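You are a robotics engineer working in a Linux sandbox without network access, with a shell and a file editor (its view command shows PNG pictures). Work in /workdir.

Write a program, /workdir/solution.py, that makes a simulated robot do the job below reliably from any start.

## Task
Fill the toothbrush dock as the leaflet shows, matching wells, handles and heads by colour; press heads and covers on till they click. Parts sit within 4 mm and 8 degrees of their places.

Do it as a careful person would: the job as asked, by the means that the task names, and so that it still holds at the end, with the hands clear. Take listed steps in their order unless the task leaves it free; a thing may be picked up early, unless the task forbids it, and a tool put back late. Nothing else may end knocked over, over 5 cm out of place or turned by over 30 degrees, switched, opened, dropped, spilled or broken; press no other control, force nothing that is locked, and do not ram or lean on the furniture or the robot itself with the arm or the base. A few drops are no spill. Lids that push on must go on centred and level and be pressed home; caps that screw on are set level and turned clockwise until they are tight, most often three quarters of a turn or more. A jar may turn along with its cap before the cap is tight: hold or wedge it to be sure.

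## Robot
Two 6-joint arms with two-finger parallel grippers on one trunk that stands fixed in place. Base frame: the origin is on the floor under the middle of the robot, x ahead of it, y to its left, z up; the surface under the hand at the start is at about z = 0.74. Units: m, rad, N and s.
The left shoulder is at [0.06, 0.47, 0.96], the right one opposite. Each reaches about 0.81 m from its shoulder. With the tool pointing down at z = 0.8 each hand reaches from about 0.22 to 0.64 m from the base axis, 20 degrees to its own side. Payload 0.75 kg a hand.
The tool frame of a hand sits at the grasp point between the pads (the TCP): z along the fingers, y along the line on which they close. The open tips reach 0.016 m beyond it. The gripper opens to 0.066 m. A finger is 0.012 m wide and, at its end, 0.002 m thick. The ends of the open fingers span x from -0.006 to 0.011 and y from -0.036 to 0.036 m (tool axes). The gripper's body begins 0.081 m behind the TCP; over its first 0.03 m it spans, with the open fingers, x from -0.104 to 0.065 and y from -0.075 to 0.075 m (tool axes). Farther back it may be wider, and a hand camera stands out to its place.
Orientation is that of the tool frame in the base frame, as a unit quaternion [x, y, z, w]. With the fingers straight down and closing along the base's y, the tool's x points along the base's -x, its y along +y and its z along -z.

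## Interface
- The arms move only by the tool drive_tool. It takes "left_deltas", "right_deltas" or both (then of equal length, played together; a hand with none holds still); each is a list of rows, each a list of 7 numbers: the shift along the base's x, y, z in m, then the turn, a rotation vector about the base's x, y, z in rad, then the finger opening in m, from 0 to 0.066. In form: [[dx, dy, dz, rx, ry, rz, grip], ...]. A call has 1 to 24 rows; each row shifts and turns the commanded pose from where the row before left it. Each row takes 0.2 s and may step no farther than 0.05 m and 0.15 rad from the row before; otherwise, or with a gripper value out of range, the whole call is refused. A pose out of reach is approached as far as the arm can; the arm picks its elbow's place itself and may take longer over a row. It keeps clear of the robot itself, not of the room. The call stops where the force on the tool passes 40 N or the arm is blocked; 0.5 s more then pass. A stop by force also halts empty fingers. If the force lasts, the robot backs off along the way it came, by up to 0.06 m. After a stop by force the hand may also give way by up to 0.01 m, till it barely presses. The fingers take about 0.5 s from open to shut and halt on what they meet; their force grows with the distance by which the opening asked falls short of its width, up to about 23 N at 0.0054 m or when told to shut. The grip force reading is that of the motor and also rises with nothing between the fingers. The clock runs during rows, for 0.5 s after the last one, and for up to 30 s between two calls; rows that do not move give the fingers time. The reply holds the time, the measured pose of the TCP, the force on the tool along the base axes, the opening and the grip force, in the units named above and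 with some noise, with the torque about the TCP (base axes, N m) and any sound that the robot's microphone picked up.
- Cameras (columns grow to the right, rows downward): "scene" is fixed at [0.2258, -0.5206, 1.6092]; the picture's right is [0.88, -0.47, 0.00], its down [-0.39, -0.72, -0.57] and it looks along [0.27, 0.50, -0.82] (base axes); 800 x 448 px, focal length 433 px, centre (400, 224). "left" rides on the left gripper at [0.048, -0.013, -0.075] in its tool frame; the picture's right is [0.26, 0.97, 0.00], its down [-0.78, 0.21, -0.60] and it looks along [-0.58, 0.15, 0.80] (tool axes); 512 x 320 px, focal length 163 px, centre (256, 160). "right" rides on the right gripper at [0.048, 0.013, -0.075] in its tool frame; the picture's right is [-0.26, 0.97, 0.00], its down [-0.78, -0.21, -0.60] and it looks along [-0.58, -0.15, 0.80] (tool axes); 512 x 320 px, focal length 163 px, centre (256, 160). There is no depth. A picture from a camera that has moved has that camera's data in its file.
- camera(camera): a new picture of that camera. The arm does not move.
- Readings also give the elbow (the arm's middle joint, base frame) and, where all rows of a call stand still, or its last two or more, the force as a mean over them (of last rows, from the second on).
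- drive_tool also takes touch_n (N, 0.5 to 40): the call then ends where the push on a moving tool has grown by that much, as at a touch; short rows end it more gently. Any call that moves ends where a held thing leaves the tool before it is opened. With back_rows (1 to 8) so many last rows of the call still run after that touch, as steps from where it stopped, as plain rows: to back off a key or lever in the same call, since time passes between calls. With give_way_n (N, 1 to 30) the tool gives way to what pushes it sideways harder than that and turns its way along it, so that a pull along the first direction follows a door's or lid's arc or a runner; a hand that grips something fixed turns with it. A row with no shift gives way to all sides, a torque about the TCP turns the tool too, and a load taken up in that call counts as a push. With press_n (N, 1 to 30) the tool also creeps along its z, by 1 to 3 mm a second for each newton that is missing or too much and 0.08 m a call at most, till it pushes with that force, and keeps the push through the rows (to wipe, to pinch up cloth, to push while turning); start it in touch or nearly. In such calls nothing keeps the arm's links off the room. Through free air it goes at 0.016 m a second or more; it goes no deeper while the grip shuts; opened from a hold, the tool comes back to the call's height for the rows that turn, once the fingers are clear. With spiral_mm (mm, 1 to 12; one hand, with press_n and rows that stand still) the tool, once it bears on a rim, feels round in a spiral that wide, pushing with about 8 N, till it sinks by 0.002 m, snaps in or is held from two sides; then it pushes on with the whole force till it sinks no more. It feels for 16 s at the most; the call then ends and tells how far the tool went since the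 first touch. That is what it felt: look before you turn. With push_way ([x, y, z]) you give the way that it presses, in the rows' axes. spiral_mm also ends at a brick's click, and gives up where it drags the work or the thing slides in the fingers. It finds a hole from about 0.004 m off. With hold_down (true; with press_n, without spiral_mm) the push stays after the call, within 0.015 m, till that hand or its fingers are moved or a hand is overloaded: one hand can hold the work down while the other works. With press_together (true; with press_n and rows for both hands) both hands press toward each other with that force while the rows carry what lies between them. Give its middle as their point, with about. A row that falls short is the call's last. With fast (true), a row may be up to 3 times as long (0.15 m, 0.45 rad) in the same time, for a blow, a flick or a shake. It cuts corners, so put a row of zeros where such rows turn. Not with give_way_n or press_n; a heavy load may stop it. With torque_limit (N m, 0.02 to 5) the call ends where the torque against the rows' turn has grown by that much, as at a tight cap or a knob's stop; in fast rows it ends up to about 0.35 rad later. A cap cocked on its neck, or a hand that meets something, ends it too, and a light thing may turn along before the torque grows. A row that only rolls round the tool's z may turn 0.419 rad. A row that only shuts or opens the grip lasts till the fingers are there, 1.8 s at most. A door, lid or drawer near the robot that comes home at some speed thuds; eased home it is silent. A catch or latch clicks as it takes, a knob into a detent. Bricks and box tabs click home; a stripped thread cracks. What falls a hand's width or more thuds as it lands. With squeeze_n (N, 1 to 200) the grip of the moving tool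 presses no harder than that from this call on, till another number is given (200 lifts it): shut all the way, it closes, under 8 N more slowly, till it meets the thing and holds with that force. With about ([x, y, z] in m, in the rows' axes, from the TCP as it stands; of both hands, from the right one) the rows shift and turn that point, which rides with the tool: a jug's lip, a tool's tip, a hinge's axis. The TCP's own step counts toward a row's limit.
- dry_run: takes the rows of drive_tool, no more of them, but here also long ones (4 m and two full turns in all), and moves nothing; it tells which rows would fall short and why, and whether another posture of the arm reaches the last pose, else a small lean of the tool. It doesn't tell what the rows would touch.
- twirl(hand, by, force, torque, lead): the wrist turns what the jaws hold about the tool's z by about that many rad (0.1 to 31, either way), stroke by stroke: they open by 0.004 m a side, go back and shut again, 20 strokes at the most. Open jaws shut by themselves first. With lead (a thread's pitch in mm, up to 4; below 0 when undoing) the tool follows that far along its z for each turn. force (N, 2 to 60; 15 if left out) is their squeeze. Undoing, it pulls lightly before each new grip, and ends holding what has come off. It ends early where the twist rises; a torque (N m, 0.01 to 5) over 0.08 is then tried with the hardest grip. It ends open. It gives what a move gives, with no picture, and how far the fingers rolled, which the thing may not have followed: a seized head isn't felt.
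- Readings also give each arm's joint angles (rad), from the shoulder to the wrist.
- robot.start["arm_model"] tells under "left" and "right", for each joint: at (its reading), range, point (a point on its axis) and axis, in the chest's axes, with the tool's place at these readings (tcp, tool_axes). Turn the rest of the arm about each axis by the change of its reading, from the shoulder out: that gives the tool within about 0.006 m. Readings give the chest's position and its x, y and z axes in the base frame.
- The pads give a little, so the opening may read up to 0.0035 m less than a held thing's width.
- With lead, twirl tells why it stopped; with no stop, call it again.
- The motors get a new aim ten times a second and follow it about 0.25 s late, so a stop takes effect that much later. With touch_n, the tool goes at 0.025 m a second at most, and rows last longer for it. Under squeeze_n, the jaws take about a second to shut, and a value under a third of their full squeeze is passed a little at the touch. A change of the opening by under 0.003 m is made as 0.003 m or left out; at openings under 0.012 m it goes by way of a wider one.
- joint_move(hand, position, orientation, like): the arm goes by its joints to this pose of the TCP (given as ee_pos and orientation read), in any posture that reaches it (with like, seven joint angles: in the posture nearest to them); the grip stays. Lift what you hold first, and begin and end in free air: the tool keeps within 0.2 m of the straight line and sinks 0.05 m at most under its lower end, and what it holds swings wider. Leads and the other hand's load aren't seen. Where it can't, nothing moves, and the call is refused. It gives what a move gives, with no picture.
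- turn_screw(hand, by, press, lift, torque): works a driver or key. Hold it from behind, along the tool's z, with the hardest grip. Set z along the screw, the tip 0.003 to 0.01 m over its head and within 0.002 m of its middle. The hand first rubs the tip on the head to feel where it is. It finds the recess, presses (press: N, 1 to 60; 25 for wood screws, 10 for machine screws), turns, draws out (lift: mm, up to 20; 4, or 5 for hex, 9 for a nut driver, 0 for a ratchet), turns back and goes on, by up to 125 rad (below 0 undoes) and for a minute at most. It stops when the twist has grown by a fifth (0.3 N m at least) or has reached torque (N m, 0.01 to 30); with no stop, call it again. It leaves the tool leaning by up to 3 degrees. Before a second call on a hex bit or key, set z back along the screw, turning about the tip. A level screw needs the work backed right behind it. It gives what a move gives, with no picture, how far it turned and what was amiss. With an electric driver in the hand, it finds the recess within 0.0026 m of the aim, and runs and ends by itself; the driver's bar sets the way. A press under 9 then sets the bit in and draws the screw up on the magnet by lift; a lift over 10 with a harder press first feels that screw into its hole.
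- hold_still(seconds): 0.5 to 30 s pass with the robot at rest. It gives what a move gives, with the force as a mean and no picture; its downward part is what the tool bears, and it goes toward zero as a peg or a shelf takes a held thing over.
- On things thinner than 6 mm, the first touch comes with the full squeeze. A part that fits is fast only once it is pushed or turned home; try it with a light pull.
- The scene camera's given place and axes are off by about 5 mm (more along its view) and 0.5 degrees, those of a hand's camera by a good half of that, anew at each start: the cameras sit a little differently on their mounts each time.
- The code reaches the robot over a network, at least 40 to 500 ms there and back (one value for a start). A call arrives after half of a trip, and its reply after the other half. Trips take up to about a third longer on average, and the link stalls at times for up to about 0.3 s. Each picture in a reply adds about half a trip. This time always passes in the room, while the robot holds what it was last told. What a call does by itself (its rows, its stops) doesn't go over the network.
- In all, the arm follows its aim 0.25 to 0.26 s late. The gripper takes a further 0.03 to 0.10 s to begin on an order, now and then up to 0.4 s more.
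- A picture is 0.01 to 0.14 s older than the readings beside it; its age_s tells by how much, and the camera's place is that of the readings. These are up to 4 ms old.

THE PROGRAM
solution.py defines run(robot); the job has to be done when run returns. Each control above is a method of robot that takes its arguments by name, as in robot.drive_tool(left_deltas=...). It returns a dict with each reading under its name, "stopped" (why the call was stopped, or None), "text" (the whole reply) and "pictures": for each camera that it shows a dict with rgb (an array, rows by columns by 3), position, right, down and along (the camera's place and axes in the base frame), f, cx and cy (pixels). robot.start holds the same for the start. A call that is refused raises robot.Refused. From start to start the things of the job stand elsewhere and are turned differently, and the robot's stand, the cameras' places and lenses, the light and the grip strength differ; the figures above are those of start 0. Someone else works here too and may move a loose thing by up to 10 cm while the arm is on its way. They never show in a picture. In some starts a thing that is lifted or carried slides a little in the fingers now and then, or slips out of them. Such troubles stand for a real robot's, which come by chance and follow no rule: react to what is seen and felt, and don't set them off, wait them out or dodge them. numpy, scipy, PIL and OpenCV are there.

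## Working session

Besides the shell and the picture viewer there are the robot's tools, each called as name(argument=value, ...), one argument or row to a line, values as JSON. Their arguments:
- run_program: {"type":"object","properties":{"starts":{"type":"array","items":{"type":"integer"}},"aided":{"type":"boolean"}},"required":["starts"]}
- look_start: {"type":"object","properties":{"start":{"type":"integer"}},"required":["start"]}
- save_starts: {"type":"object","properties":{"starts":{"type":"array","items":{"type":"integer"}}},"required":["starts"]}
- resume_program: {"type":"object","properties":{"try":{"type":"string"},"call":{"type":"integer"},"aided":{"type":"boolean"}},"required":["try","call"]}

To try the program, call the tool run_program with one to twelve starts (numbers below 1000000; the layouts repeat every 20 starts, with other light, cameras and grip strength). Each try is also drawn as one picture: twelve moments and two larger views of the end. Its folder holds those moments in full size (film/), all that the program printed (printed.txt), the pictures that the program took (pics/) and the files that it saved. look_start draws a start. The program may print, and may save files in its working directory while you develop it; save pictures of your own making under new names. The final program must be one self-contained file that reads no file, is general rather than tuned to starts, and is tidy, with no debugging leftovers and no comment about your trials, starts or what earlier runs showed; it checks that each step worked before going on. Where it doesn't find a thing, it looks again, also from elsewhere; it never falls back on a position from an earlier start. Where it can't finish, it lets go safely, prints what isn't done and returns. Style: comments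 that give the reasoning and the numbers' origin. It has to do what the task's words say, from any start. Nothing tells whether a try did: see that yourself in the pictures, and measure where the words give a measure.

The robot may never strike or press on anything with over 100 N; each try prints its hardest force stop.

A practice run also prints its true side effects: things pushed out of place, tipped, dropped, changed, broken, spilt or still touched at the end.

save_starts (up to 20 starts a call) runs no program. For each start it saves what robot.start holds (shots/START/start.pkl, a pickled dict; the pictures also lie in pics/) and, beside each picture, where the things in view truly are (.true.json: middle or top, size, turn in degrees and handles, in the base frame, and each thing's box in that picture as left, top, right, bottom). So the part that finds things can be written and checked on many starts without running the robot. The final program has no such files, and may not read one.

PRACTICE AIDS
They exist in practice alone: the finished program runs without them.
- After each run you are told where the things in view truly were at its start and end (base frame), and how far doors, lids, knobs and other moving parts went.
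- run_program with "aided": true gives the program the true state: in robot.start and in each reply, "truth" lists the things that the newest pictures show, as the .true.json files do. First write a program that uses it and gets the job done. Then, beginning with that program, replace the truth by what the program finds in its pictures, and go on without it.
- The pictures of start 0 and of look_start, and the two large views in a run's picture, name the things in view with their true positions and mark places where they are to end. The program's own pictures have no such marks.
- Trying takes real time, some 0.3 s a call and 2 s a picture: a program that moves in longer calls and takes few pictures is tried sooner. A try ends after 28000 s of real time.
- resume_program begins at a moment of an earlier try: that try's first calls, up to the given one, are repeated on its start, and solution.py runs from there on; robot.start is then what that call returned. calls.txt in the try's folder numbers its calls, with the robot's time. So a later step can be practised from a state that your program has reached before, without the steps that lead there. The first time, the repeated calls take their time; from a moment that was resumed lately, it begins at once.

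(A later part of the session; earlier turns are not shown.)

```bash
cd /workdir; cat src/g_job.py
```

```text
# ---------------------------------------------------------------- the job

# Poses of the right hand (x, y, z, heading and tilt in degrees; the left one mirrors them) from which the two cameras
# see the whole table from several sides, and the pose in which it waits.
SURVEY = ((0.33, -0.39, 0.99, 80, -5), (0.36, -0.57, 0.99, 80, 15), (0.59, -0.51, 1.0, 110, 5),
          (0.57, -0.37, 0.99, 110, -5), (0.52, -0.26, 0.99, 80, -5), (0.44, -0.1, 0.99, 35, -5),
          (0.47, -0.14, 0.99, -50, -5), (0.3, -0.15, 1.0, 10, 40))
PARK = (0.27, -0.5, 1.05, 0, 10)
# The leaflet's steps, with the colours that each needs.
STEPS = {"handle": COLOURS, "head": COLOURS, "cover": (None,) * 4, "pump": (None,)}
PATIENCE = 5
# With arms and cameras rightly fitted, half or more of the outlines fit in every view; with a wrong fit far fewer do.
AGREEMENT = 0.42
# A well this far from both shoulders is reached only by the stretched arm, straight along the dock; the dock is then
# pulled by this way. The shut fingers have this much play in a well, and under load their taper rides up this far.
FAR_WELL, PULL, HOOK_PLAY, HOOK_RISE = 0.735, 0.048, 10 * MM, 6 * MM
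# A cover with one end on a board slopes by 8 in 84 mm; one that lies flat may seem to slope by a third of that.
SLOPING = 0.055
# How far things may be from where they were last seen: any thing, one that was touched, one that stands in the dock
# and was touched or was knocked, and one in the fingers (tool axes), which the pads centre but let slide and pivot.
DRIFT = np.array([0.3 * MM, 0.3 * MM, 0, 0, 0, 0.002])
TOUCHED = np.r_[[3 * MM] * 3, [0.03] * 3]
NUDGED = np.array([MM, MM, 0, 0, 0, 0.003])
TILTED = np.array([MM, MM, 0, 0.05, 0.05, 0])
IN_HAND = np.array([1.5 * MM, 0, 1.5 * MM, 0, 0.05, 0])


def stance(hand, x, y, z, heading, tilt):
    return solve_joints(hand, np.array([x, y * SIDE[hand], z]), tool_axes(heading * SIDE[hand] * DEG, tilt * DEG))


def from_shoulder(point):
    return min((point - shoulder for shoulder in SHOULDER.values()), key=np.linalg.norm)


class Job:
    def __init__(self, robot):
        self.rig, self.model, self.rng = Rig(robot), Model(), np.random.default_rng(0)
        self.mishaps, self.dock_drawn = 0, False
        # A posture out of reach is NaN, which the rotation routines answer with a ValueError.
        self.failures = Trouble, robot.Refused, ValueError

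    def things(self, kind):
        return [thing for thing in self.model.things if thing.kind == kind]

    def held(self, hand):
        return next((thing for thing in self.model.things if thing.hand == hand), None)

    def pose(self, thing):
        """Foot and axis of a part in the base frame."""
        position, axes, _ = self.model.pose(thing, self.rig.joints)
        return position, axes[:, 2]

    def tool(self, hand):
        return self.model.true_chain(hand, self.rig.joints[hand])[:2]

    def open_seats(self, kind):
        if kind in SEAT_HEIGHT:
            # A cover shuts its handle off, so it has to wait for the head.
            handles = [part for part in self.things("handle") if part.seat] if kind == "head" else [
                head.seat.carrier for head in self.things("head") if head.seat]
            seats = [Seat(kind, handle.colour if kind == "head" else None, handle) for handle in handles]
        else:
            seats = [Seat(kind, colour, dock) for dock in self.things("dock") for colour in STEPS[kind]]
        return [seat for seat in seats if all(part.seat != seat for part in self.things(kind))]

    def sits(self, part, seat):
        """Whether the part is home: within the task's 4 mm and 8 degrees, less what the pictures may be off."""
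        (foot, way), (position, axis) = seat.pose(), self.pose(part)
        misses = position - foot + np.outer([0, part.length / 2], axis - way)
        return np.linalg.norm(misses, axis=1).max() < 3.5 * MM and angle_between(axis, way) < 6 * DEG

    def in_wells(self):
        return [part for part in self.model.things if part.seat and part.kind not in SEAT_HEIGHT]

    def carry_along(self):
        """What has clicked onto a handle goes where that goes."""
        for part in self.model.things:
            if part.seat and part.kind in SEAT_HEIGHT:
                part.position, part.axes = part.seat.pose()[0], part.seat.carrier.axes

    # ------------------------------------------------------------ moving

    def in_the_way(self, hand, postures):
        """Whether the other arm is too near to this one at any of the postures."""
        world = World(self.model, hand, [self.rig.joints[OTHER[hand]]])
        return world.apart(*arm_balls(self.model, hand, np.array(postures), OPEN, self.held(hand))).min() < MARGIN

    def travel(self, hand, goal, insist=True):
        """Goes through free air to a posture. The other arm is parked if there is no way past it, and a move that
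        falls short with nothing touched, as one through the straight wrist may, is taken up from where it ended."""
        rig = self.rig
        for _ in range(4):
            if hand in rig.adrift:
                rig.anchor(hand, rig.joints[hand])
            world = World(self.model, hand, [rig.joints[OTHER[hand]]])
            path = not self.in_the_way(hand, [goal]) and world.route(rig.joints[hand], goal, rig.widths[hand],
                                                                     self.held(hand), self.rng)
            if path and rig.follow(hand, path):
                return
            if not path and insist:
                self.travel(OTHER[hand], stance(OTHER[hand], *PARK), False)
        raise Trouble(f"the {hand} hand finds no free way")

    def park(self, hand):
        self.travel(hand, stance(hand, *PARK))

    def line(self, hand, position, axes, stride):
        """The postures on the straight way to a true pose of the tool, at most `stride` apart."""
        start, turned = self.tool(hand)
        shares = np.linspace(0, 1, int(np.linalg.norm(position - start) / stride) + 2)[1:, None]
        path = self.model.joints_for(hand, start + shares * (position - start),
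                                     turn(shares * turn_vector(axes @ turned.T)) @ turned, self.rig.joints[hand])
        if not ((path > JOINT_LOW) & (path < JOINT_HIGH)).all():
            raise Trouble(f"the {hand} hand cannot reach")
        return path

    def slide(self, hand, position, axes, stride=12 * MM, learn=False):
        self.rig.glide(hand, self.line(hand, position, axes, stride), learn=learn)

    def shift(self, hand, vector, stride=12 * MM):
        position, axes = self.tool(hand)
        self.slide(hand, position + vector, axes, stride)

    def settle(self, hand, hold, foot, way, tolerance):
        """Brings the hand to where a part so held has this pose. Every new command ends about 1 mm off at random, so
        it tries till the miss across the part's axis is within the tolerance, which eases as it goes."""
        goal = hold.aligned(self.tool(hand)[1], foot, way)
        for ease in np.linspace(1, 3, 14):
            position, axes = self.tool(hand)
            miss = position + axes @ hold.feet[0] - foot
            dbg('    settle', miss * 1e3)  #dev
            if (np.linalg.norm(np.cross(miss, way)) < tolerance * ease and abs(miss @ way) < 2 * MM * ease
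                    and angle_between(axes @ hold.ways[0], way) < DEG * ease):
                return
            self.slide(hand, *goal, learn=True)
        raise Trouble(f"the {hand} hand does not get to its place")

    # ------------------------------------------------------------ looking

    def tour(self):
        """Pictures of the whole table. After a mishap they are taken from somewhat different places."""
        for hand in SIDE:
            self.park(hand)
        views = self.rig.look("scene")
        for hand in SIDE:
            for pose in SURVEY:
                pose = pose + min(self.mishaps, 2) * self.rng.uniform(-1, 1, 5) * [0.015, 0.02, 0, 10, 5]
                postures = np.array([stance(hand, *(pose + [0, 0, rise, 0, 0])) for rise in (0, 0.04, 0.08, 0.12)])
                gaps = World(self.model, hand).clearance(postures, OPEN, self.held(hand))
                postures = postures[(gaps > 1.5 * MARGIN) & np.isfinite(strain(postures))]
                if len(postures):
                    self.travel(hand, postures[0])
                    views += self.rig.look(hand)
            self.park(hand)
        return views

    def missing(self, kind):
        """The colours in which parts of this kind have not been found."""
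        found = collections.Counter(part.colour for part in self.things(kind))
        return list((collections.Counter(STEPS[kind]) - found).elements())

    def survey(self):
        """Looks at the whole table, forgets what is not where it was, and seeks all that is missing. At first, and
        whenever the views disagree, the errors of arms and cameras are fitted afresh as more things are known."""
        model, views = self.model, self.tour()
        self.views = views  #dev
        first = not model.things
        if not first:
            self.revise(views)
        elif not find_dock(model, views):
            raise Trouble("the dock is not in sight")
        afresh = first or model.worst_fit(views) < AGREEMENT
        search = Search(model, views)
        search.find_boards()
        # The large and coloured things come first: they refine the cameras, and hide no more of the rest.
        for kinds in (["handle"], ["pump", "head"], ["cover"]):
            if afresh:
                model.calibrate(views)
            for kind in kinds:
                for colour in self.missing(kind):
                    search.find_part(kind, colour)
        # Mishaps in a row may come of a wrong fit that the filter has grown too sure of.
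        if afresh or self.mishaps > 1:
            model.update(views, (4, 3, 2), afresh=True)
        say('  worst fit %.2f' % model.worst_fit(views), 'afresh', afresh)  #dev
        if first and self.mishaps < 2 and model.worst_fit(views) < AGREEMENT:
            self.model = Model()
            raise Trouble("the pictures do not agree")
        for board in self.things("board"):
            spots = np.reshape([(head.position - board.position) @ board.axes for head in self.things("head")], (-1, 3))
            across = spots[(np.abs(spots) < [0.1, 0.065, 0.02]).all(1), 1]
            if len(across) and not len(board.pegs):
                board.pegs = PEGS * [1, -np.sign(across.mean()), 1, 1]
        for kind in STEPS:
            for seat, part in itertools.product(self.open_seats(kind), self.things(kind)):
                if part.colour == seat.colour and not part.hand and not part.seat and self.sits(part, seat):
                    part.seat = seat
        say('survey t %.0f' % self.rig.reply['t'], len(model.things), 'things; missing', [(k, c) for k in STEPS for c in self.missing(k)])  #dev

    def revise(self, views):
        """Fits the known things to a new tour, and forgets those that are not found."""
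        model = self.model
        for thing in model.things:
            model.loosen(thing, IN_HAND if thing.hand else NUDGED if thing.seat or thing.kind in BOXES else TOUCHED)
        dock = self.things("dock")[0]
        if dock.lost or unseen(*model.support(model.measure_all(views, model.cov, 2))[dock]):
            Search(model, views).follow_dock(dock, [part for part in model.things if part.seat])
            dock.lost = False
        support = model.update(views, (6, 3, 2))
        for part in self.in_wells():
            if support[part][0] < 0.5 * support[part][1]:
                support[part] = model.pursue(views, part, TILTED, self.rng)
                say('  pursued', part, support[part], 'tilt %.1f' % (angle_between(part.axes[:, 2], UP) / DEG))  #dev
        self.carry_along()
        dbg('revise', *[f'{thing} {support[thing].astype(int)}' for thing in model.things])  #dev
        for thing in list(model.things):
            if thing.seat and thing.seat.carrier is not dock:
                gone = thing.seat.carrier not in model.things
            else:
                fits, due = support[thing]
                gone = thing is not dock and not thing.hand and (thing.lost or fits < 0.3 * due + 5)
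            if gone:
                say('  gone', thing)  #dev
                model.remove(thing)

    def inspect(self, *things):
        """Fits all things to new pictures and gives their support. These ones, and all loose parts, must not be
        missing where they should show."""
        model = self.model
        resting = [thing for thing in model.things if not thing.hand]
        for thing in resting:
            model.loosen(thing, DRIFT)
        views = self.rig.look(*SIDE, "scene")
        support = model.update(views, (10, 5, 2), only=resting)
        for part in filter(None, map(self.held, SIDE)):
            support[part] = model.pursue(views, part, IN_HAND, self.rng)
        self.views = views  #dev
        say('  look', *[f'{thing} {np.int_(support[thing])}' for thing in things], '| low:', *[f'{thing} {np.int_(s)}' for thing, s in support.items() if s[0] < 0.35 * s[1] and s[1] > 15])  #dev
        self.check(*things)  #dev
        for thing in model.things:
            if (thing in things or thing.kind in PROFILES and not thing.seat) and unseen(*support[thing]):
                self.lose(thing)
        return support

    def look_closely(self, part, *others):
        """From near by, more than half of a part's outline fits. A little less will do once it was sought anew."""
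        fits, due = self.inspect(part, *others)[part]
        if fits < max((0.5 - 0.03 * self.mishaps) * due, 16):
            self.lose(part)

    def lose(self, thing):
        """The thing is then sought anew in the next survey; till then it still counts as something in the way."""
        thing.lost = not thing.hand and not thing.seat
        raise Trouble(f"the {thing} is not where it was")

    def watch(self, hand, points, postures):
        """Puts the idle hand where it sees the points from the side and is clear of the other's postures."""
        worker = OTHER[hand]
        axes = self.model.true_chain(worker, postures[-1])[1]
        q = viewpoint(World(self.model, hand, [self.rig.joints[worker], *postures]), self.rig.joints[hand], points,
                      arm_balls(self.model, worker, postures[-1][None], 0.03), axes[:, 2] - axes[:, 0])
        self.travel(hand, stance(hand, *PARK) if q is None else q)

    # ------------------------------------------------------------ handling

    def grips(self, hand, part):
        """Whether the opening fits the part, whose thinnest stretch worth holding has half its full width."""
        return part.radius - MM < self.rig.widths[hand] < 2 * part.radius + 2 * MM

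    def grasp(self, part, plan):
        """Shuts the fingers on the part; gives False, having touched nothing, if the plan no longer fits its pose."""
        rig, model, hand, hold = self.rig, self.model, plan.hand, plan.hold
< truncated lines 274-352 >
...) @ way

    def lower(self, part, seat, height, beside):
        """Moves the held part to `height` over its seat; tells whether it got there."""
        foot, way = seat.pose()
        goal = Hold.of(part).aligned(self.tool(part.hand)[1], foot + height * way + beside, way)
        self.slide(part.hand, *goal, 4 * MM)
        say('  stage %.0f' % (height * 1e3), (self.pose(part)[0] - foot) * 1e3, np.array(self.rig.reply[part.hand + '_contact_force']))  #dev
        return self.height(part, seat) < height + 3 * MM

    def insert(self, part, seat, plan):
        """Lines the part up by the pictures and lowers it; where it lands on a rim, it lifts it and starts again.
        Gives False if the part has slid or swung so far in the fingers that it needs a new plan."""
        first, *stages = np.array(STAGES[part.kind]) * MM
        beside = dict.fromkeys(stages, np.zeros(3))
        for attempt in range(4):
            for _ in range(2):
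                self.look_in_hand(part, seat.carrier)
                if not plan.hold.matches(part):
                    return False
                foot, way = seat.pose()
                self.settle(part.hand, Hold.of(part), foot + first * way + beside[stages[0]], way, 0.8 * MM)
            for height in stages:
                # A stage may also be missed by the arm's own scatter, so each gets a second command.
                if not any(self.lower(part, seat, aim, beside[height]) for aim in (height, height - MM)):
                    break
            else:
                return True
            # Bristles stand out to one side, and the pictures may be off by a millimetre the same way each time. So
            # the stage that was missed is next aimed that much beside the middle, to each side in turn.
            beside[height] = about(2, (120 * attempt + 60 * self.mishaps) * DEG) @ [1.2 * MM, 0, 0]
            self.lower(part, seat, first + 3 * MM, 0)
        raise Trouble(f"the {part} does not go in")

    def press(self, part, seat):
        """Pushes the part home along its seat's axis: lightly into a well, and harder and harder, up to the 30 N that
        a push fit may need, till a head or cover clicks. Tells whether it did. If the hand sinks past the seat, the
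        part is sliding in the fingers or is not on its handle, and more force would only do harm."""
        rig, hand, (foot, way), clicks = self.rig, part.hand, seat.pose(), self.rig.clicks
        for force in (5, 10, 15, 20, 25, 30) if part.kind in SEAT_HEIGHT else (4,):
            aim = Hold.of(part).aligned(self.tool(hand)[1], foot + self.height(part, seat) * way, way)
            rig.push(hand, self.model.joints_for(hand, *aim, rig.joints[hand]), -force * way)
            say('  push', force, (self.pose(part)[0] - foot) * 1e3, np.array(self.rig.reply[hand + '_contact_force']))  #dev
            if rig.clicks > clicks or self.height(part, seat) < -5 * MM:
                break
        return rig.clicks > clicks or part.kind not in SEAT_HEIGHT

    def fit(self, part, seat, plan):
        rig, hand = self.rig, plan.hand
        self.carry(plan, *seat.pose(), -0.03 if part.kind in SEAT_HEIGHT else WELL_DEPTH + 3 * MM,
                   (STAGES[part.kind][0] + 8) * MM)
        clicks = rig.clicks
        if not self.insert(part, seat, plan):
            return
        for _ in range(3):
            if rig.clicks > clicks or self.press(part, seat):
                break
            rig.push(hand, rig.joints[hand], 0 * UP)
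            self.look_in_hand(part, seat.carrier)
            if np.linalg.norm((self.pose(part)[0] - seat.pose()[0])[:2]) > 5 * MM or self.height(part, seat) < -5 * MM:
                raise Trouble(f"the {part} has missed its handle")
        clicked = rig.clicks > clicks
        part.seat = seat if clicked else None
        self.let_go(hand, part)
        self.model.loosen(seat.carrier, NUDGED)
        self.inspect(part, seat.carrier)
        say('  final', (self.pose(part)[0] - seat.pose()[0]) * 1e3, 'tilt %.1f' % (angle_between(self.pose(part)[1], seat.pose()[1]) / DEG), 'clicked', clicked)  #dev
        if not clicked and not self.sits(part, seat):
            raise Trouble(f"the {part} is not home")
        part.seat = seat
        self.mishaps = 0

    def set_aside(self, part, stop, plan):
        """Stands or lays the held part on the table, unless it needs a new plan."""
        hand, (foot, way) = plan.hand, stop
        self.carry(plan, foot, way, 0, LIFT)
        self.look_in_hand(part)
        if plan.hold.matches(part):
            for height in (6 * MM, 0):
                self.slide(hand, *Hold.of(part).aligned(self.tool(hand)[1], foot + height * UP, way), 5 * MM)
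            self.rig.push(hand, self.rig.joints[hand], -4 * UP)
            self.let_go(hand, part)
            self.inspect(part)

    def move(self, part, seat, plan, stop):
        say('aside' if stop else 'fit', part, plan.hand, 't %.0f' % self.rig.reply['t'], 'cost %.2f' % plan.cost, 'slant %.0f' % (angle_between(-plan.hold.ways[0], UP) / DEG), plan.hold.feet[0] * 1e3, 'q', plan.there, *((stop[0] * 1e3, stop[1]) if stop else ()))  #dev
        if not part.hand and self.grasp(part, plan):
            self.lift(part)
        if part.hand and stop:
            self.set_aside(part, stop, plan)
        elif part.hand:
            self.fit(part, seat, plan)

    def straighten(self, part):
        """Sets upright what has been knocked askew in its well, without lifting it or what has clicked onto it."""
        planner = self.planner(part.kind)
        plan = planner.join(planner.taking(part), planner.seating(part.seat))
        say('straighten', part, 'cost %.2f' % plan.cost)  #dev
        if plan.cost < np.inf and self.grasp(part, plan):
            self.settle(plan.hand, Hold.of(part), *part.seat.pose(), MM)
            self.let_go(plan.hand, part)
            self.carry_along()
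            self.inspect(part)
            self.carry_along()

    def withdraw(self, hand):
        """Gets a hand out of whatever it was in at a mishap: a held part straight up, empty fingers straight back."""
        part, world = self.held(hand), World(self.model, hand)
        if part and not self.grips(hand, part):
            self.model.remove(part)
        elif part and part.seat:
            self.let_go(hand, part)
        elif part and world.clearance(self.rig.joints[hand][None], self.rig.widths[hand], part)[0] < 0:
            self.shift(hand, STAGES[part.kind][0] * MM * UP, 6 * MM)
        if not self.held(hand) and self.rig.grip[hand] < OPEN:
            if world.clearance(self.rig.joints[hand][None], OPEN)[0] < MARGIN:
                self.shift(hand, -STAND_OFF * self.tool(hand)[1][:, 2])
            self.rig.fingers(hand, OPEN)

    # ------------------------------------------------------------ the steps of the leaflet

    def planner(self, kind):
        return Planner(self.model, self.rig.joints, kind, self.rng, self.mishaps)

    def put_away(self, part):
        """Brings a part whose turn it is not to a free place on the table, if there is a way."""
        seats = self.open_seats(part.kind) if part.kind == "pump" else []
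        for _ in range(4):
            _, plan, stop = self.planner(part.kind).by_stop(part, seats[0] if seats else None)
            if plan:
                self.move(part, None, plan, stop)
            if not part.hand:
                return
        raise Trouble(f"the {part} cannot be put down")

    def make_room(self, kind):
        """Puts away what lies on the dock, and what leans on the board that the parts of this kind stand on: taking
        them jolts the board, and a cover that drops off its edge rolls far enough to leave the table."""
        def on(part, box):
            points = (part.position + part.solid.corners @ part.axes.T - box.position) @ box.axes
            return (np.abs(points[:, :2]) < box.solid.half[:2] - 5 * MM).all(1).any()

        loose = [part for part in self.model.things if part.kind in PROFILES and not part.seat]
        boards = [board for board in self.things("board")
                  if any(part.kind == kind and part.axes[2, 2] > 0.95 and on(part, board) for part in loose)]
        for box in self.things("dock") + boards:
            # The outermost first, for the others would set it rolling; twice round, since one part may be out of reach
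            # till another is gone.
            loose.sort(key=lambda part: -abs(np.cross(part.position - box.position, part.axes[:, 2])[2]))
            for part in 2 * loose:
                if SLOPING * (box.kind == "board") <= abs(part.axes[2, 2]) < 0.95 and on(part, box):
                    self.put_away(part)

    def pull_dock(self, well, way, pull):
        """Drags the dock by the shut fingers in an empty well, if there is room and reach for that. It is done only
        once, so that the dock stays within the 5 cm that the task allows."""
        model, dock = self.model, self.things("dock")[0]
        stations = [(0, STAND_OFF), (0, 0), (pull + HOOK_PLAY, HOOK_RISE), (pull, STAND_OFF)]
        spots = well - 5 * MM * UP + np.array(stations) @ [way, UP]
        world = World(model, "left", ignore=[dock, *(part for part in model.things if part.seat)])
        corners = dock.position + dock.solid.corners @ dock.axes.T
        gaps = [world.distance(corners + length * way).min() for length in (0, pull)]
        if self.dock_drawn or gaps[1] < min(gaps[0], 5 * MM) or not (found := hook(model, spots, [dock])):
            return
        hand, before = found[0], dock.position
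        along = dock.axes[:, 0]  #dev
        self.travel(hand, found[1])
        self.inspect(dock)
        self.rig.fingers(hand, 0)
        axes = self.tool(hand)[1]
        path = spots + dock.position - before - axes @ PADS
        self.slide(hand, path[1], axes, 6 * MM)
        if np.linalg.norm(self.tool(hand)[0] - path[1]) > 5 * MM:
            raise Trouble("the fingers do not go into the well")
        self.dock_drawn = dock.lost = True
        self.rig.haul(hand, self.line(hand, path[2], axes, 6 * MM))
        self.shift(hand, -HOOK_PLAY * way)
        self.shift(hand, STAND_OFF * UP)
        self.rig.fingers(hand, OPEN)
        self.survey()
        say('  dock moved', (dock.position - before) * 1e3, 'turned %.1f' % (angle_between(dock.axes[:, 0], along) / DEG))  #dev

    def shift_dock(self):
        """Moves the dock a little where its place would keep the job from being done."""
        dock = self.things("dock")[0]
        wells = [seat.pose()[0] + WELL_DEPTH * UP for seat in self.open_seats("handle") + self.open_seats("pump")]
        wells.sort(key=lambda well: np.linalg.norm(from_shoulder(well)))
        # A far well cannot be reached past the brushes in the nearer ones. So the dock is pulled nearer and more
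        # across the arm's way while it is empty: its middle moves by about 4 cm, and it turns by about 10 degrees.
        if len(wells) == len(WELLS):
            reach, along = from_shoulder(wells[-1]), unit(wells[-1] - wells[0])
            if np.hypot(*reach[:2]) > FAR_WELL and along[0] > 0.7:
                for slant, pull in ((45, PULL), (0, 0.8 * PULL)):
                    self.pull_dock(wells[0], -about(2, slant * DEG * np.sign(np.cross(reach, along)[2])) @ along, pull)
        # No finger fits between the dock and a part that lies along it, so the dock is pulled straight away from it.
        for part in [part for part in self.model.things if part.kind in PROFILES and abs(part.axes[2, 2]) < 0.2]:
            middle = part.position + part.length / 2 * part.axes[:, 2]
            local = (middle - dock.position) @ dock.axes * [1, 1, 0]
            away = dock.axes @ (local.clip(-dock.solid.half, dock.solid.half) - local)
            if 0 < np.linalg.norm(away) < part.radius + 8 * MM and self.planner(part.kind).hardship(part) > 2 * EASY:
                for well in wells:
                    if abs(np.cross(well - middle, unit(away))[2]) < 0.06:
                        self.pull_dock(well, unit(away), PULL / 2)

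    def step(self, kind):
        """Fits all parts of one kind. A part takes one move, or two with a stop; the rest is for surprises."""
        for _ in range(4 * len(STEPS[kind]) + 2):
            seats, held = self.open_seats(kind), [part for part in self.model.things if part.hand]
            if not seats:
                return
            if held and held[0].kind != kind:
                self.put_away(held[0])
                continue
            move = self.planner(kind).next_move(seats, held or [part for part in self.things(kind) if not part.seat])
            if not move:
                break
            self.move(*move)
        raise Trouble(f"a {kind} is missing or out of reach")

    def work(self):
        """Takes the steps in their order. After a mishap, and once more when all seems done, it looks at the whole
        table and goes on from what it finds there; a step that has failed PATIENCE times in a row is left undone."""
        steps = list(STEPS)
        for _ in range(len(STEPS) * PATIENCE + 10):
            kind = steps[0]
            try:
                for hand in SIDE:
                    with contextlib.suppress(*self.failures):
                        self.withdraw(hand)
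                self.survey()
                if self.mishaps < 2 and any(map(self.missing, steps)):
                    raise Trouble("not all parts are in sight")
                for part in self.in_wells():
                    if not self.sits(part, part.seat) and not any(map(self.held, SIDE)):
                        self.straighten(part)
                if not any(map(self.open_seats, steps)):
                    return
                for kind in steps:
                    if not any(map(self.held, SIDE)):
                        self.make_room(kind)
                        self.shift_dock()
                    self.step(kind)
            except self.failures as trouble:
                print(f"looking again, since {trouble}")
                dbg(f"TROUBLE {trouble}")  #dev
                self.mishaps += 1
                if self.mishaps >= PATIENCE:
                    steps.remove(kind)
                    self.mishaps = 0
                if not steps:
                    return

    def finish(self):
        """Puts down what is still held, takes the hands away, and tells what is not done."""
        for hand in SIDE:
            for _ in range(3):
                with contextlib.suppress(*self.failures):
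                    self.withdraw(hand)
                    if self.held(hand):
                        self.put_away(self.held(hand))
                    self.park(hand)
                    break
        undone = [f"{count} x {kind}" for kind in STEPS
                  for count in [len(STEPS[kind]) - sum(bool(part.seat) for part in self.things(kind))] if count]
        print("not done: " + ", ".join(undone) if undone else "the dock is filled")
```

```bash
cd /workdir; sed -n 272,356p src/g_job.py; cat src/e_motion.py
```

```text
        """Shuts the fingers on the part; gives False, having touched nothing, if the plan no longer fits its pose."""
        rig, model, hand, hold = self.rig, self.model, plan.hand, plan.hold
        position, axes = model.true_chain(hand, plan.here)[:2]
        before = model.joints_for(hand, position - STAND_OFF * axes[:, 2], axes, plan.here)
        if self.in_the_way(hand, [plan.here]):
            self.park(OTHER[hand])
        self.travel(hand, before)
        model.loosen(part, TOUCHED * ([1, 1, 0.1, 0.1, 0.1, 0] if part.axes[2, 2] > 0.95 else [1, 1, 0.2, 0.5, 0.5, 2]))
        self.look_closely(part)
        goal = hold.aligned(axes, *self.pose(part))
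        if np.linalg.norm(goal[0] - position) > 6 * MM or angle_between(goal[1][:, 1], axes[:, 1]) > 8 * DEG:
            return False
        rig.fingers(hand, hold.widths(part)[0] + 2 * TAKING_GAP)
        self.slide(hand, *goal)
        self.settle(hand, hold, *self.pose(part), 1.2 * MM)
        rig.fingers(hand, 0)
        say('  width %.1f' % (rig.widths[hand] * 1e3))  #dev
        if not self.grips(hand, part):
            self.let_go(hand, part)
            model.remove(part)
            raise Trouble(f"the {part} is not in the fingers")
        model.hand_over(part, hand, rig.joints)
        # The pads centre the part and turn it square to them.
        part.position[1] = 0
        part.axes = frame_along(unit(part.axes[:, 2] * [1, 0, 1]))
        model.forget(part, slice(None))
        model.loosen(part, [MM, 0.4 * MM, MM, 0.015, 0.02, 0.015])
        return True

    def lift(self, part):
        """A sloping part that rests against this one would drop and roll far. So this one is first drawn slowly
        aside, by the 2 cm that the other needs to come down from a board."""
        hand, (foot, way) = part.hand, self.pose(part)
        for other in self.model.things:
            if other.kind in PROFILES and not other.hand and SLOPING < abs(other.axes[2, 2]) < 0.5:
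                spine = other.position + np.outer(np.linspace(0, other.length, 20), other.axes[:, 2]) - foot
                gap = min(np.outer(np.clip(spine @ way, 0, part.length), way) - spine, key=np.linalg.norm)
                if np.linalg.norm(gap) < part.radius + other.radius + 3 * MM:
                    position, axes = self.tool(hand)
                    path = self.line(hand, position + 0.02 * unit(gap * [1, 1, 0]) + 2 * MM * UP, axes, MM)
                    gaps = World(self.model, hand, ignore=[other]).clearance(path, self.rig.widths[hand], part)
                    say('  ease', gap * 1e3, gaps[[0, -1]] * 1e3, gaps.min() * 1e3)  #dev
                    if gaps.min() > min(gaps[0] - MM, 0):
                        self.rig.glide(hand, path, learn=False)
                    break
        self.shift(hand, LIFT * UP, 8 * MM)

    def let_go(self, hand, part):
        rig = self.rig
        rig.push(hand, rig.joints[hand], 0 * UP)
        # The opening reads about 1.5 mm less than the width of what is held.
        free = rig.widths[hand] + 1.5 * MM + 2 * LEAVING_GAP
        rig.fingers(hand, free if part.hand else 2 * (part.radius + TAKING_GAP))
        if part.hand:
            self.model.hand_over(part, None, rig.joints)
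            self.model.loosen(part, TOUCHED)
        self.shift(hand, -STAND_OFF * self.tool(hand)[1][:, 2])
        rig.fingers(hand, OPEN)

    def carry(self, plan, foot, way, lowest, height):
        """Brings the held part to `height` over a pose; the other hand watches it and what lies below, to `lowest`."""
        model, hand = self.model, plan.hand
        axes = model.true_chain(hand, plan.there)[1]
        over = model.joints_for(hand, *plan.hold.aligned(axes, foot + height * UP, way), plan.there)
        sight = OTHER[hand], foot + np.outer(np.linspace(lowest, height + 0.055, 6), UP)
        self.watch(*sight, [*np.linspace(self.rig.joints[hand], over, 4)[1:-1], plan.there, over])
        watching = self.rig.command[OTHER[hand]]
        self.travel(hand, over)
        if self.rig.command[OTHER[hand]] is not watching:
            self.watch(*sight, [plan.there, over])

    def look_in_hand(self, part, *others):
        if not self.grips(part.hand, part):
            raise Trouble(f"the {part} has slipped")
        for other in others:
            self.model.loosen(other, NUDGED)
        self.look_closely(part, *others)

    def height(self, part, seat):
        foot, way = seat.pose()
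        return (self.pose(part)[0] - foot) @ way

    def lower(self, part, seat, height, beside):
        """Moves the held part to `height` over its seat; tells whether it got there."""
        foot, way = seat.pose()
# ---------------------------------------------------------------- moving the arms

# Each joint sags by SAG times the torque of a kilogram at the elbow, at the wrist and in the hand (rad per kg m), and
# friction stops it short of its command by PLAY and a share of that sag. Fitted to commands and readings; what is left
# is random, about 0.003 rad a joint or 1 mm at the tool.
SAG = np.array([[0, 0, 0], [15, 8, 28], [0, 24, 12], [0, 0, 77], [0, 0, 36], [0, 0, 0]]) * 1e-3
PLAY = np.array([5.2, 2.8, 6.3, 3.7, 3.7, 5.3]) * 1e-3
PLAY_SHARE = np.array([0, 0.51, 0.23, 0.1, 0.1, 0])
# The joints' stiffness (N m per rad), from the force readings while pressing on the table.
STIFFNESS = np.array([85, 240, 215, 50, 100, 50])
# drive_tool's limits, less a tenth.
ROWS, ROW_SHIFT, ROW_TURN = 24, 0.045, 0.135
# The wrist pitches through its straight posture between these angles: five rows, none of which ends or halves there.
WRIST_BAND = np.array([-0.25, 0.2])


def sag(hand, q):
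    _, axes, points, ways = chain(hand, q)
    masses = np.array([points[2], points[3], points[3] + 0.1 * axes[:, 2]])
    return np.einsum("jmk,jk,jm->j", np.cross(masses - points[:, None], -UP), ways, SAG)


def play(hand, q):
    return PLAY + PLAY_SHARE * np.abs(sag(hand, q))


def legs(start, end):
    """The postures between which the joints move evenly. In the straight wrist two axes coincide, and rows, which
    steer the tool, no longer steer the joints; so the wrist pitches through that posture while all else waits."""
    if start[4] * np.sign(end[4]) > 0.15:
        return [start, end]
    band = np.tile(start + (end - start) * np.clip(start[4] / (start[4] - end[4] + 1e-9), 0, 1), (2, 1))
    band[:, 4] = np.clip(np.sign(end[4]) * WRIST_BAND, *sorted([start[4], end[4]]))
    return [start, *band, end]


class Rig:
    """The two arms. Poses are given as the joint readings wanted; drive_tool's rows add to the last command, so the
    command is tracked here, as joint angles too."""

    def __init__(self, robot):
        self.robot = robot
        self.joints, self.widths, self.command, self.grey = {}, {}, {}, {}
        self.grip = dict.fromkeys(SIDE, OPEN)
        self.adrift = set(SIDE)
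        self.clicks = 0
        self.trim = {hand: np.zeros(6) for hand in SIDE}
        self.offset = {hand: np.zeros(3) for hand in SIDE}
        self.sums = {hand: np.zeros((4, 5)) for hand in SIDE}
        self.note(robot.start)

    def note(self, reply):
        self.reply = reply
        self.clicks += any(sound in str(reply.get("heard")) for sound in ("snap", "click"))
        for hand in SIDE:
            axes = Rotation.from_quat(reply[hand + "_orientation"]).as_matrix()
            q, position = np.delete(reply[hand + "_joint angles"], 2), reply[hand + "_ee_pos"] + self.offset[hand]
            self.joints[hand] = refine_joints(hand, q, position, axes, (0.001, 0.2 * MM, 0.0015))
            self.widths[hand] = reply[hand + "_width"]

    def place_by(self, hand, picture):
        """A hand's picture tells its pose more finely than the readings. These differ from it by a constant of about
        0.6 mm along each base axis, and the camera's place may be given some 5 mm off its mount, along its view. Both
        are learnt here by least squares; one picture gives the difference to 0.3 mm."""
        (position, axes), (offset, mount) = given_pose(picture), camera_mount(hand)
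        position, rows = position - axes @ mount.T @ offset, np.c_[EYE, axes[:, 2]]
        self.sums[hand] += rows.T @ np.c_[rows, position - self.reply[hand + "_ee_pos"]]
        prior = np.diag((0.3 / np.array([0.6, 0.6, 0.6, 5])) ** 2)
        fitted = np.linalg.solve(self.sums[hand][:, :4] + prior, self.sums[hand][:, 4])
        dbg('    offset', hand, fitted * 1e3, (position - self.reply[hand + "_ee_pos"] - rows @ fitted) * 1e3)  #dev
        self.offset[hand] = fitted[:3]
        self.joints[hand] = refine_joints(hand, self.joints[hand], position - fitted[3] * axes[:, 2], axes @ mount.T,
                                          (0.01, 0.05 * MM, 1e-4))

    def look(self, *cameras):
        pictures = {camera: self.robot.camera(camera=camera)["pictures"][camera] for camera in cameras}
        for hand in set(cameras) & set(SIDE):
            self.place_by(hand, pictures[hand])
        views = [View(camera, pictures[camera], self.joints, self.widths, self.grey.get(camera)) for camera in cameras]
        self.grey.update({view.camera: view.grey for view in views})
        return views

    def rest(self, hand, q):
        """The command that holds the arm at q with no help from friction, so that it does not creep."""
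        return q - sag(hand, q) - self.trim[hand]

    def anchor(self, hand, q):
        """Goes to q by joint_move, which also sets the command anew."""
        command = self.rest(hand, q)
        position, axes = chain(hand, command)[:2]
        self.accept(hand, command, self.robot.joint_move(
            hand=hand, position=position.tolist(), orientation=Rotation.from_matrix(axes).as_quat().tolist(),
            like=np.insert(command, 2, 0).tolist()))
        self.adrift.discard(hand)

    def accept(self, hand, command, reply):
        """Notes a move's reply. A move that was cut short leaves the command about where the tool is."""
        self.note(reply)
        self.command[hand] = command
        if reply["stopped"] or "out of reach" in reply["text"]:
            self.command[hand] = self.joints[hand]
            self.adrift.add(hand)
            raise Trouble(f"the {hand} arm fell short: {reply['stopped'] or 'out of reach'}")

    def send(self, hand, commands):
        """Plays joint commands, one a row, with more rows between those that lie too far apart."""
        commands = [q for leg in itertools.pairwise([self.command[hand], *commands])
                    for q in self.rows_between(hand, *leg, 1)]
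        for first in range(0, len(commands), ROWS):
            batch = commands[first:first + ROWS]
            positions, axes = chain(hand, np.array([self.command[hand], *batch]))[:2]
            rows = np.c_[np.diff(positions, axis=0), turn_vector(axes[1:] @ np.swapaxes(axes[:-1], 1, 2)),
                         np.full(len(batch), self.grip[hand])]
            self.accept(hand, batch[-1], self.robot.drive_tool(**{hand + "_deltas": rows.tolist()}))

    def rows_between(self, hand, start, end, pace):
        """Joint angles on the straight way in joint space, at most `pace` times a full row apart."""
        positions, axes = chain(hand, np.linspace(start, end, 9))[:2]
        turns = turn_vector(axes[1:] @ np.swapaxes(axes[:-1], 1, 2))
        need = max(np.linalg.norm(np.diff(positions, axis=0), axis=1).max() / ROW_SHIFT,
                   np.linalg.norm(turns, axis=1).max() / ROW_TURN, np.abs(end - start).max() / 8 / 0.2)
        return list(np.linspace(start, end, int(8 * need / pace) + 2)[1:])

    def glide(self, hand, path, pace=0.7, learn=True):
        """Follows joint waypoints. Each joint's command leads by its play, and comes back to rest at the end."""
        commands, here = [], self.joints[hand]
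        for goal in path:
            lead = play(hand, goal) * np.clip((goal - here) / 0.0008, -1, 1)
            commands += [self.rest(hand, q) + lead for q in self.rows_between(hand, here, goal, pace)]
            here = goal
        # The last row is spread over four, or the arm would swing past its goal.
        last = commands.pop()
        before = commands[-1] if commands else self.command[hand]
        commands += [last + share * (before - last) for share in (0.4, 0.12, 0, 0)]
        self.send(hand, commands + [self.rest(hand, here)])
        if learn:
            self.trim[hand] += 0.2 * np.clip(self.joints[hand] - here, -0.005, 0.005)

    def follow(self, hand, path):
        """Follows joint waypoints through free air; tells whether the arm got there."""
        try:
            self.glide(hand, [q for leg in itertools.pairwise([self.joints[hand], *path]) for q in legs(*leg)[1:]])
        except Trouble:
            if self.reply["stopped"]:
                raise
        if np.abs(self.joints[hand] - path[-1]).max() > 0.1:
            self.adrift.add(hand)
        return hand not in self.adrift

    def push(self, hand, q, force):
        """Leans from the posture q on what the tool touches. The arm is several times stiffer one way than
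        another, so press_n or a command straight down would push sideways about as hard as down and drag the dock;
        here each joint is led on by just the torque that this force needs."""
        command = self.rest(hand, q) + force @ jacobian(hand, q)[:3] / STIFFNESS
        self.send(hand, self.rows_between(hand, self.command[hand], command, 0.12) + [command])

    def haul(self, hand, path):
        """Drags something heavy along joint waypoints. The soft arm would stall some centimetres short, so each
        command leads by what the arm has lagged so far, up to 0.15 rad (about 20 N)."""
        lead = 0
        for goal in [*path, *[path[-1]] * 6]:
            command = np.clip(self.rest(hand, goal) + lead, JOINT_LOW + 0.02, JOINT_HIGH - 0.02)
            self.send(hand, self.rows_between(hand, self.command[hand], command, 0.12))
            say('  haul', (chain(hand, self.joints[hand])[0] - chain(hand, goal)[0]) * 1e3, np.array(self.reply[hand + '_contact_force']), lead * 1e3)  #dev
            if np.linalg.norm(chain(hand, self.joints[hand])[0] - chain(hand, path[-1])[0]) < 4 * MM:
                break
            lead = lead + 0.7 * (goal - self.joints[hand])
            lead /= max(np.abs(lead).max() / 0.15, 1)
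        self.push(hand, self.joints[hand], 0 * UP)

    def fingers(self, hand, width):
        self.grip[hand] = float(np.clip(width, 0, OPEN))
        self.send(hand, [self.command[hand]])
```

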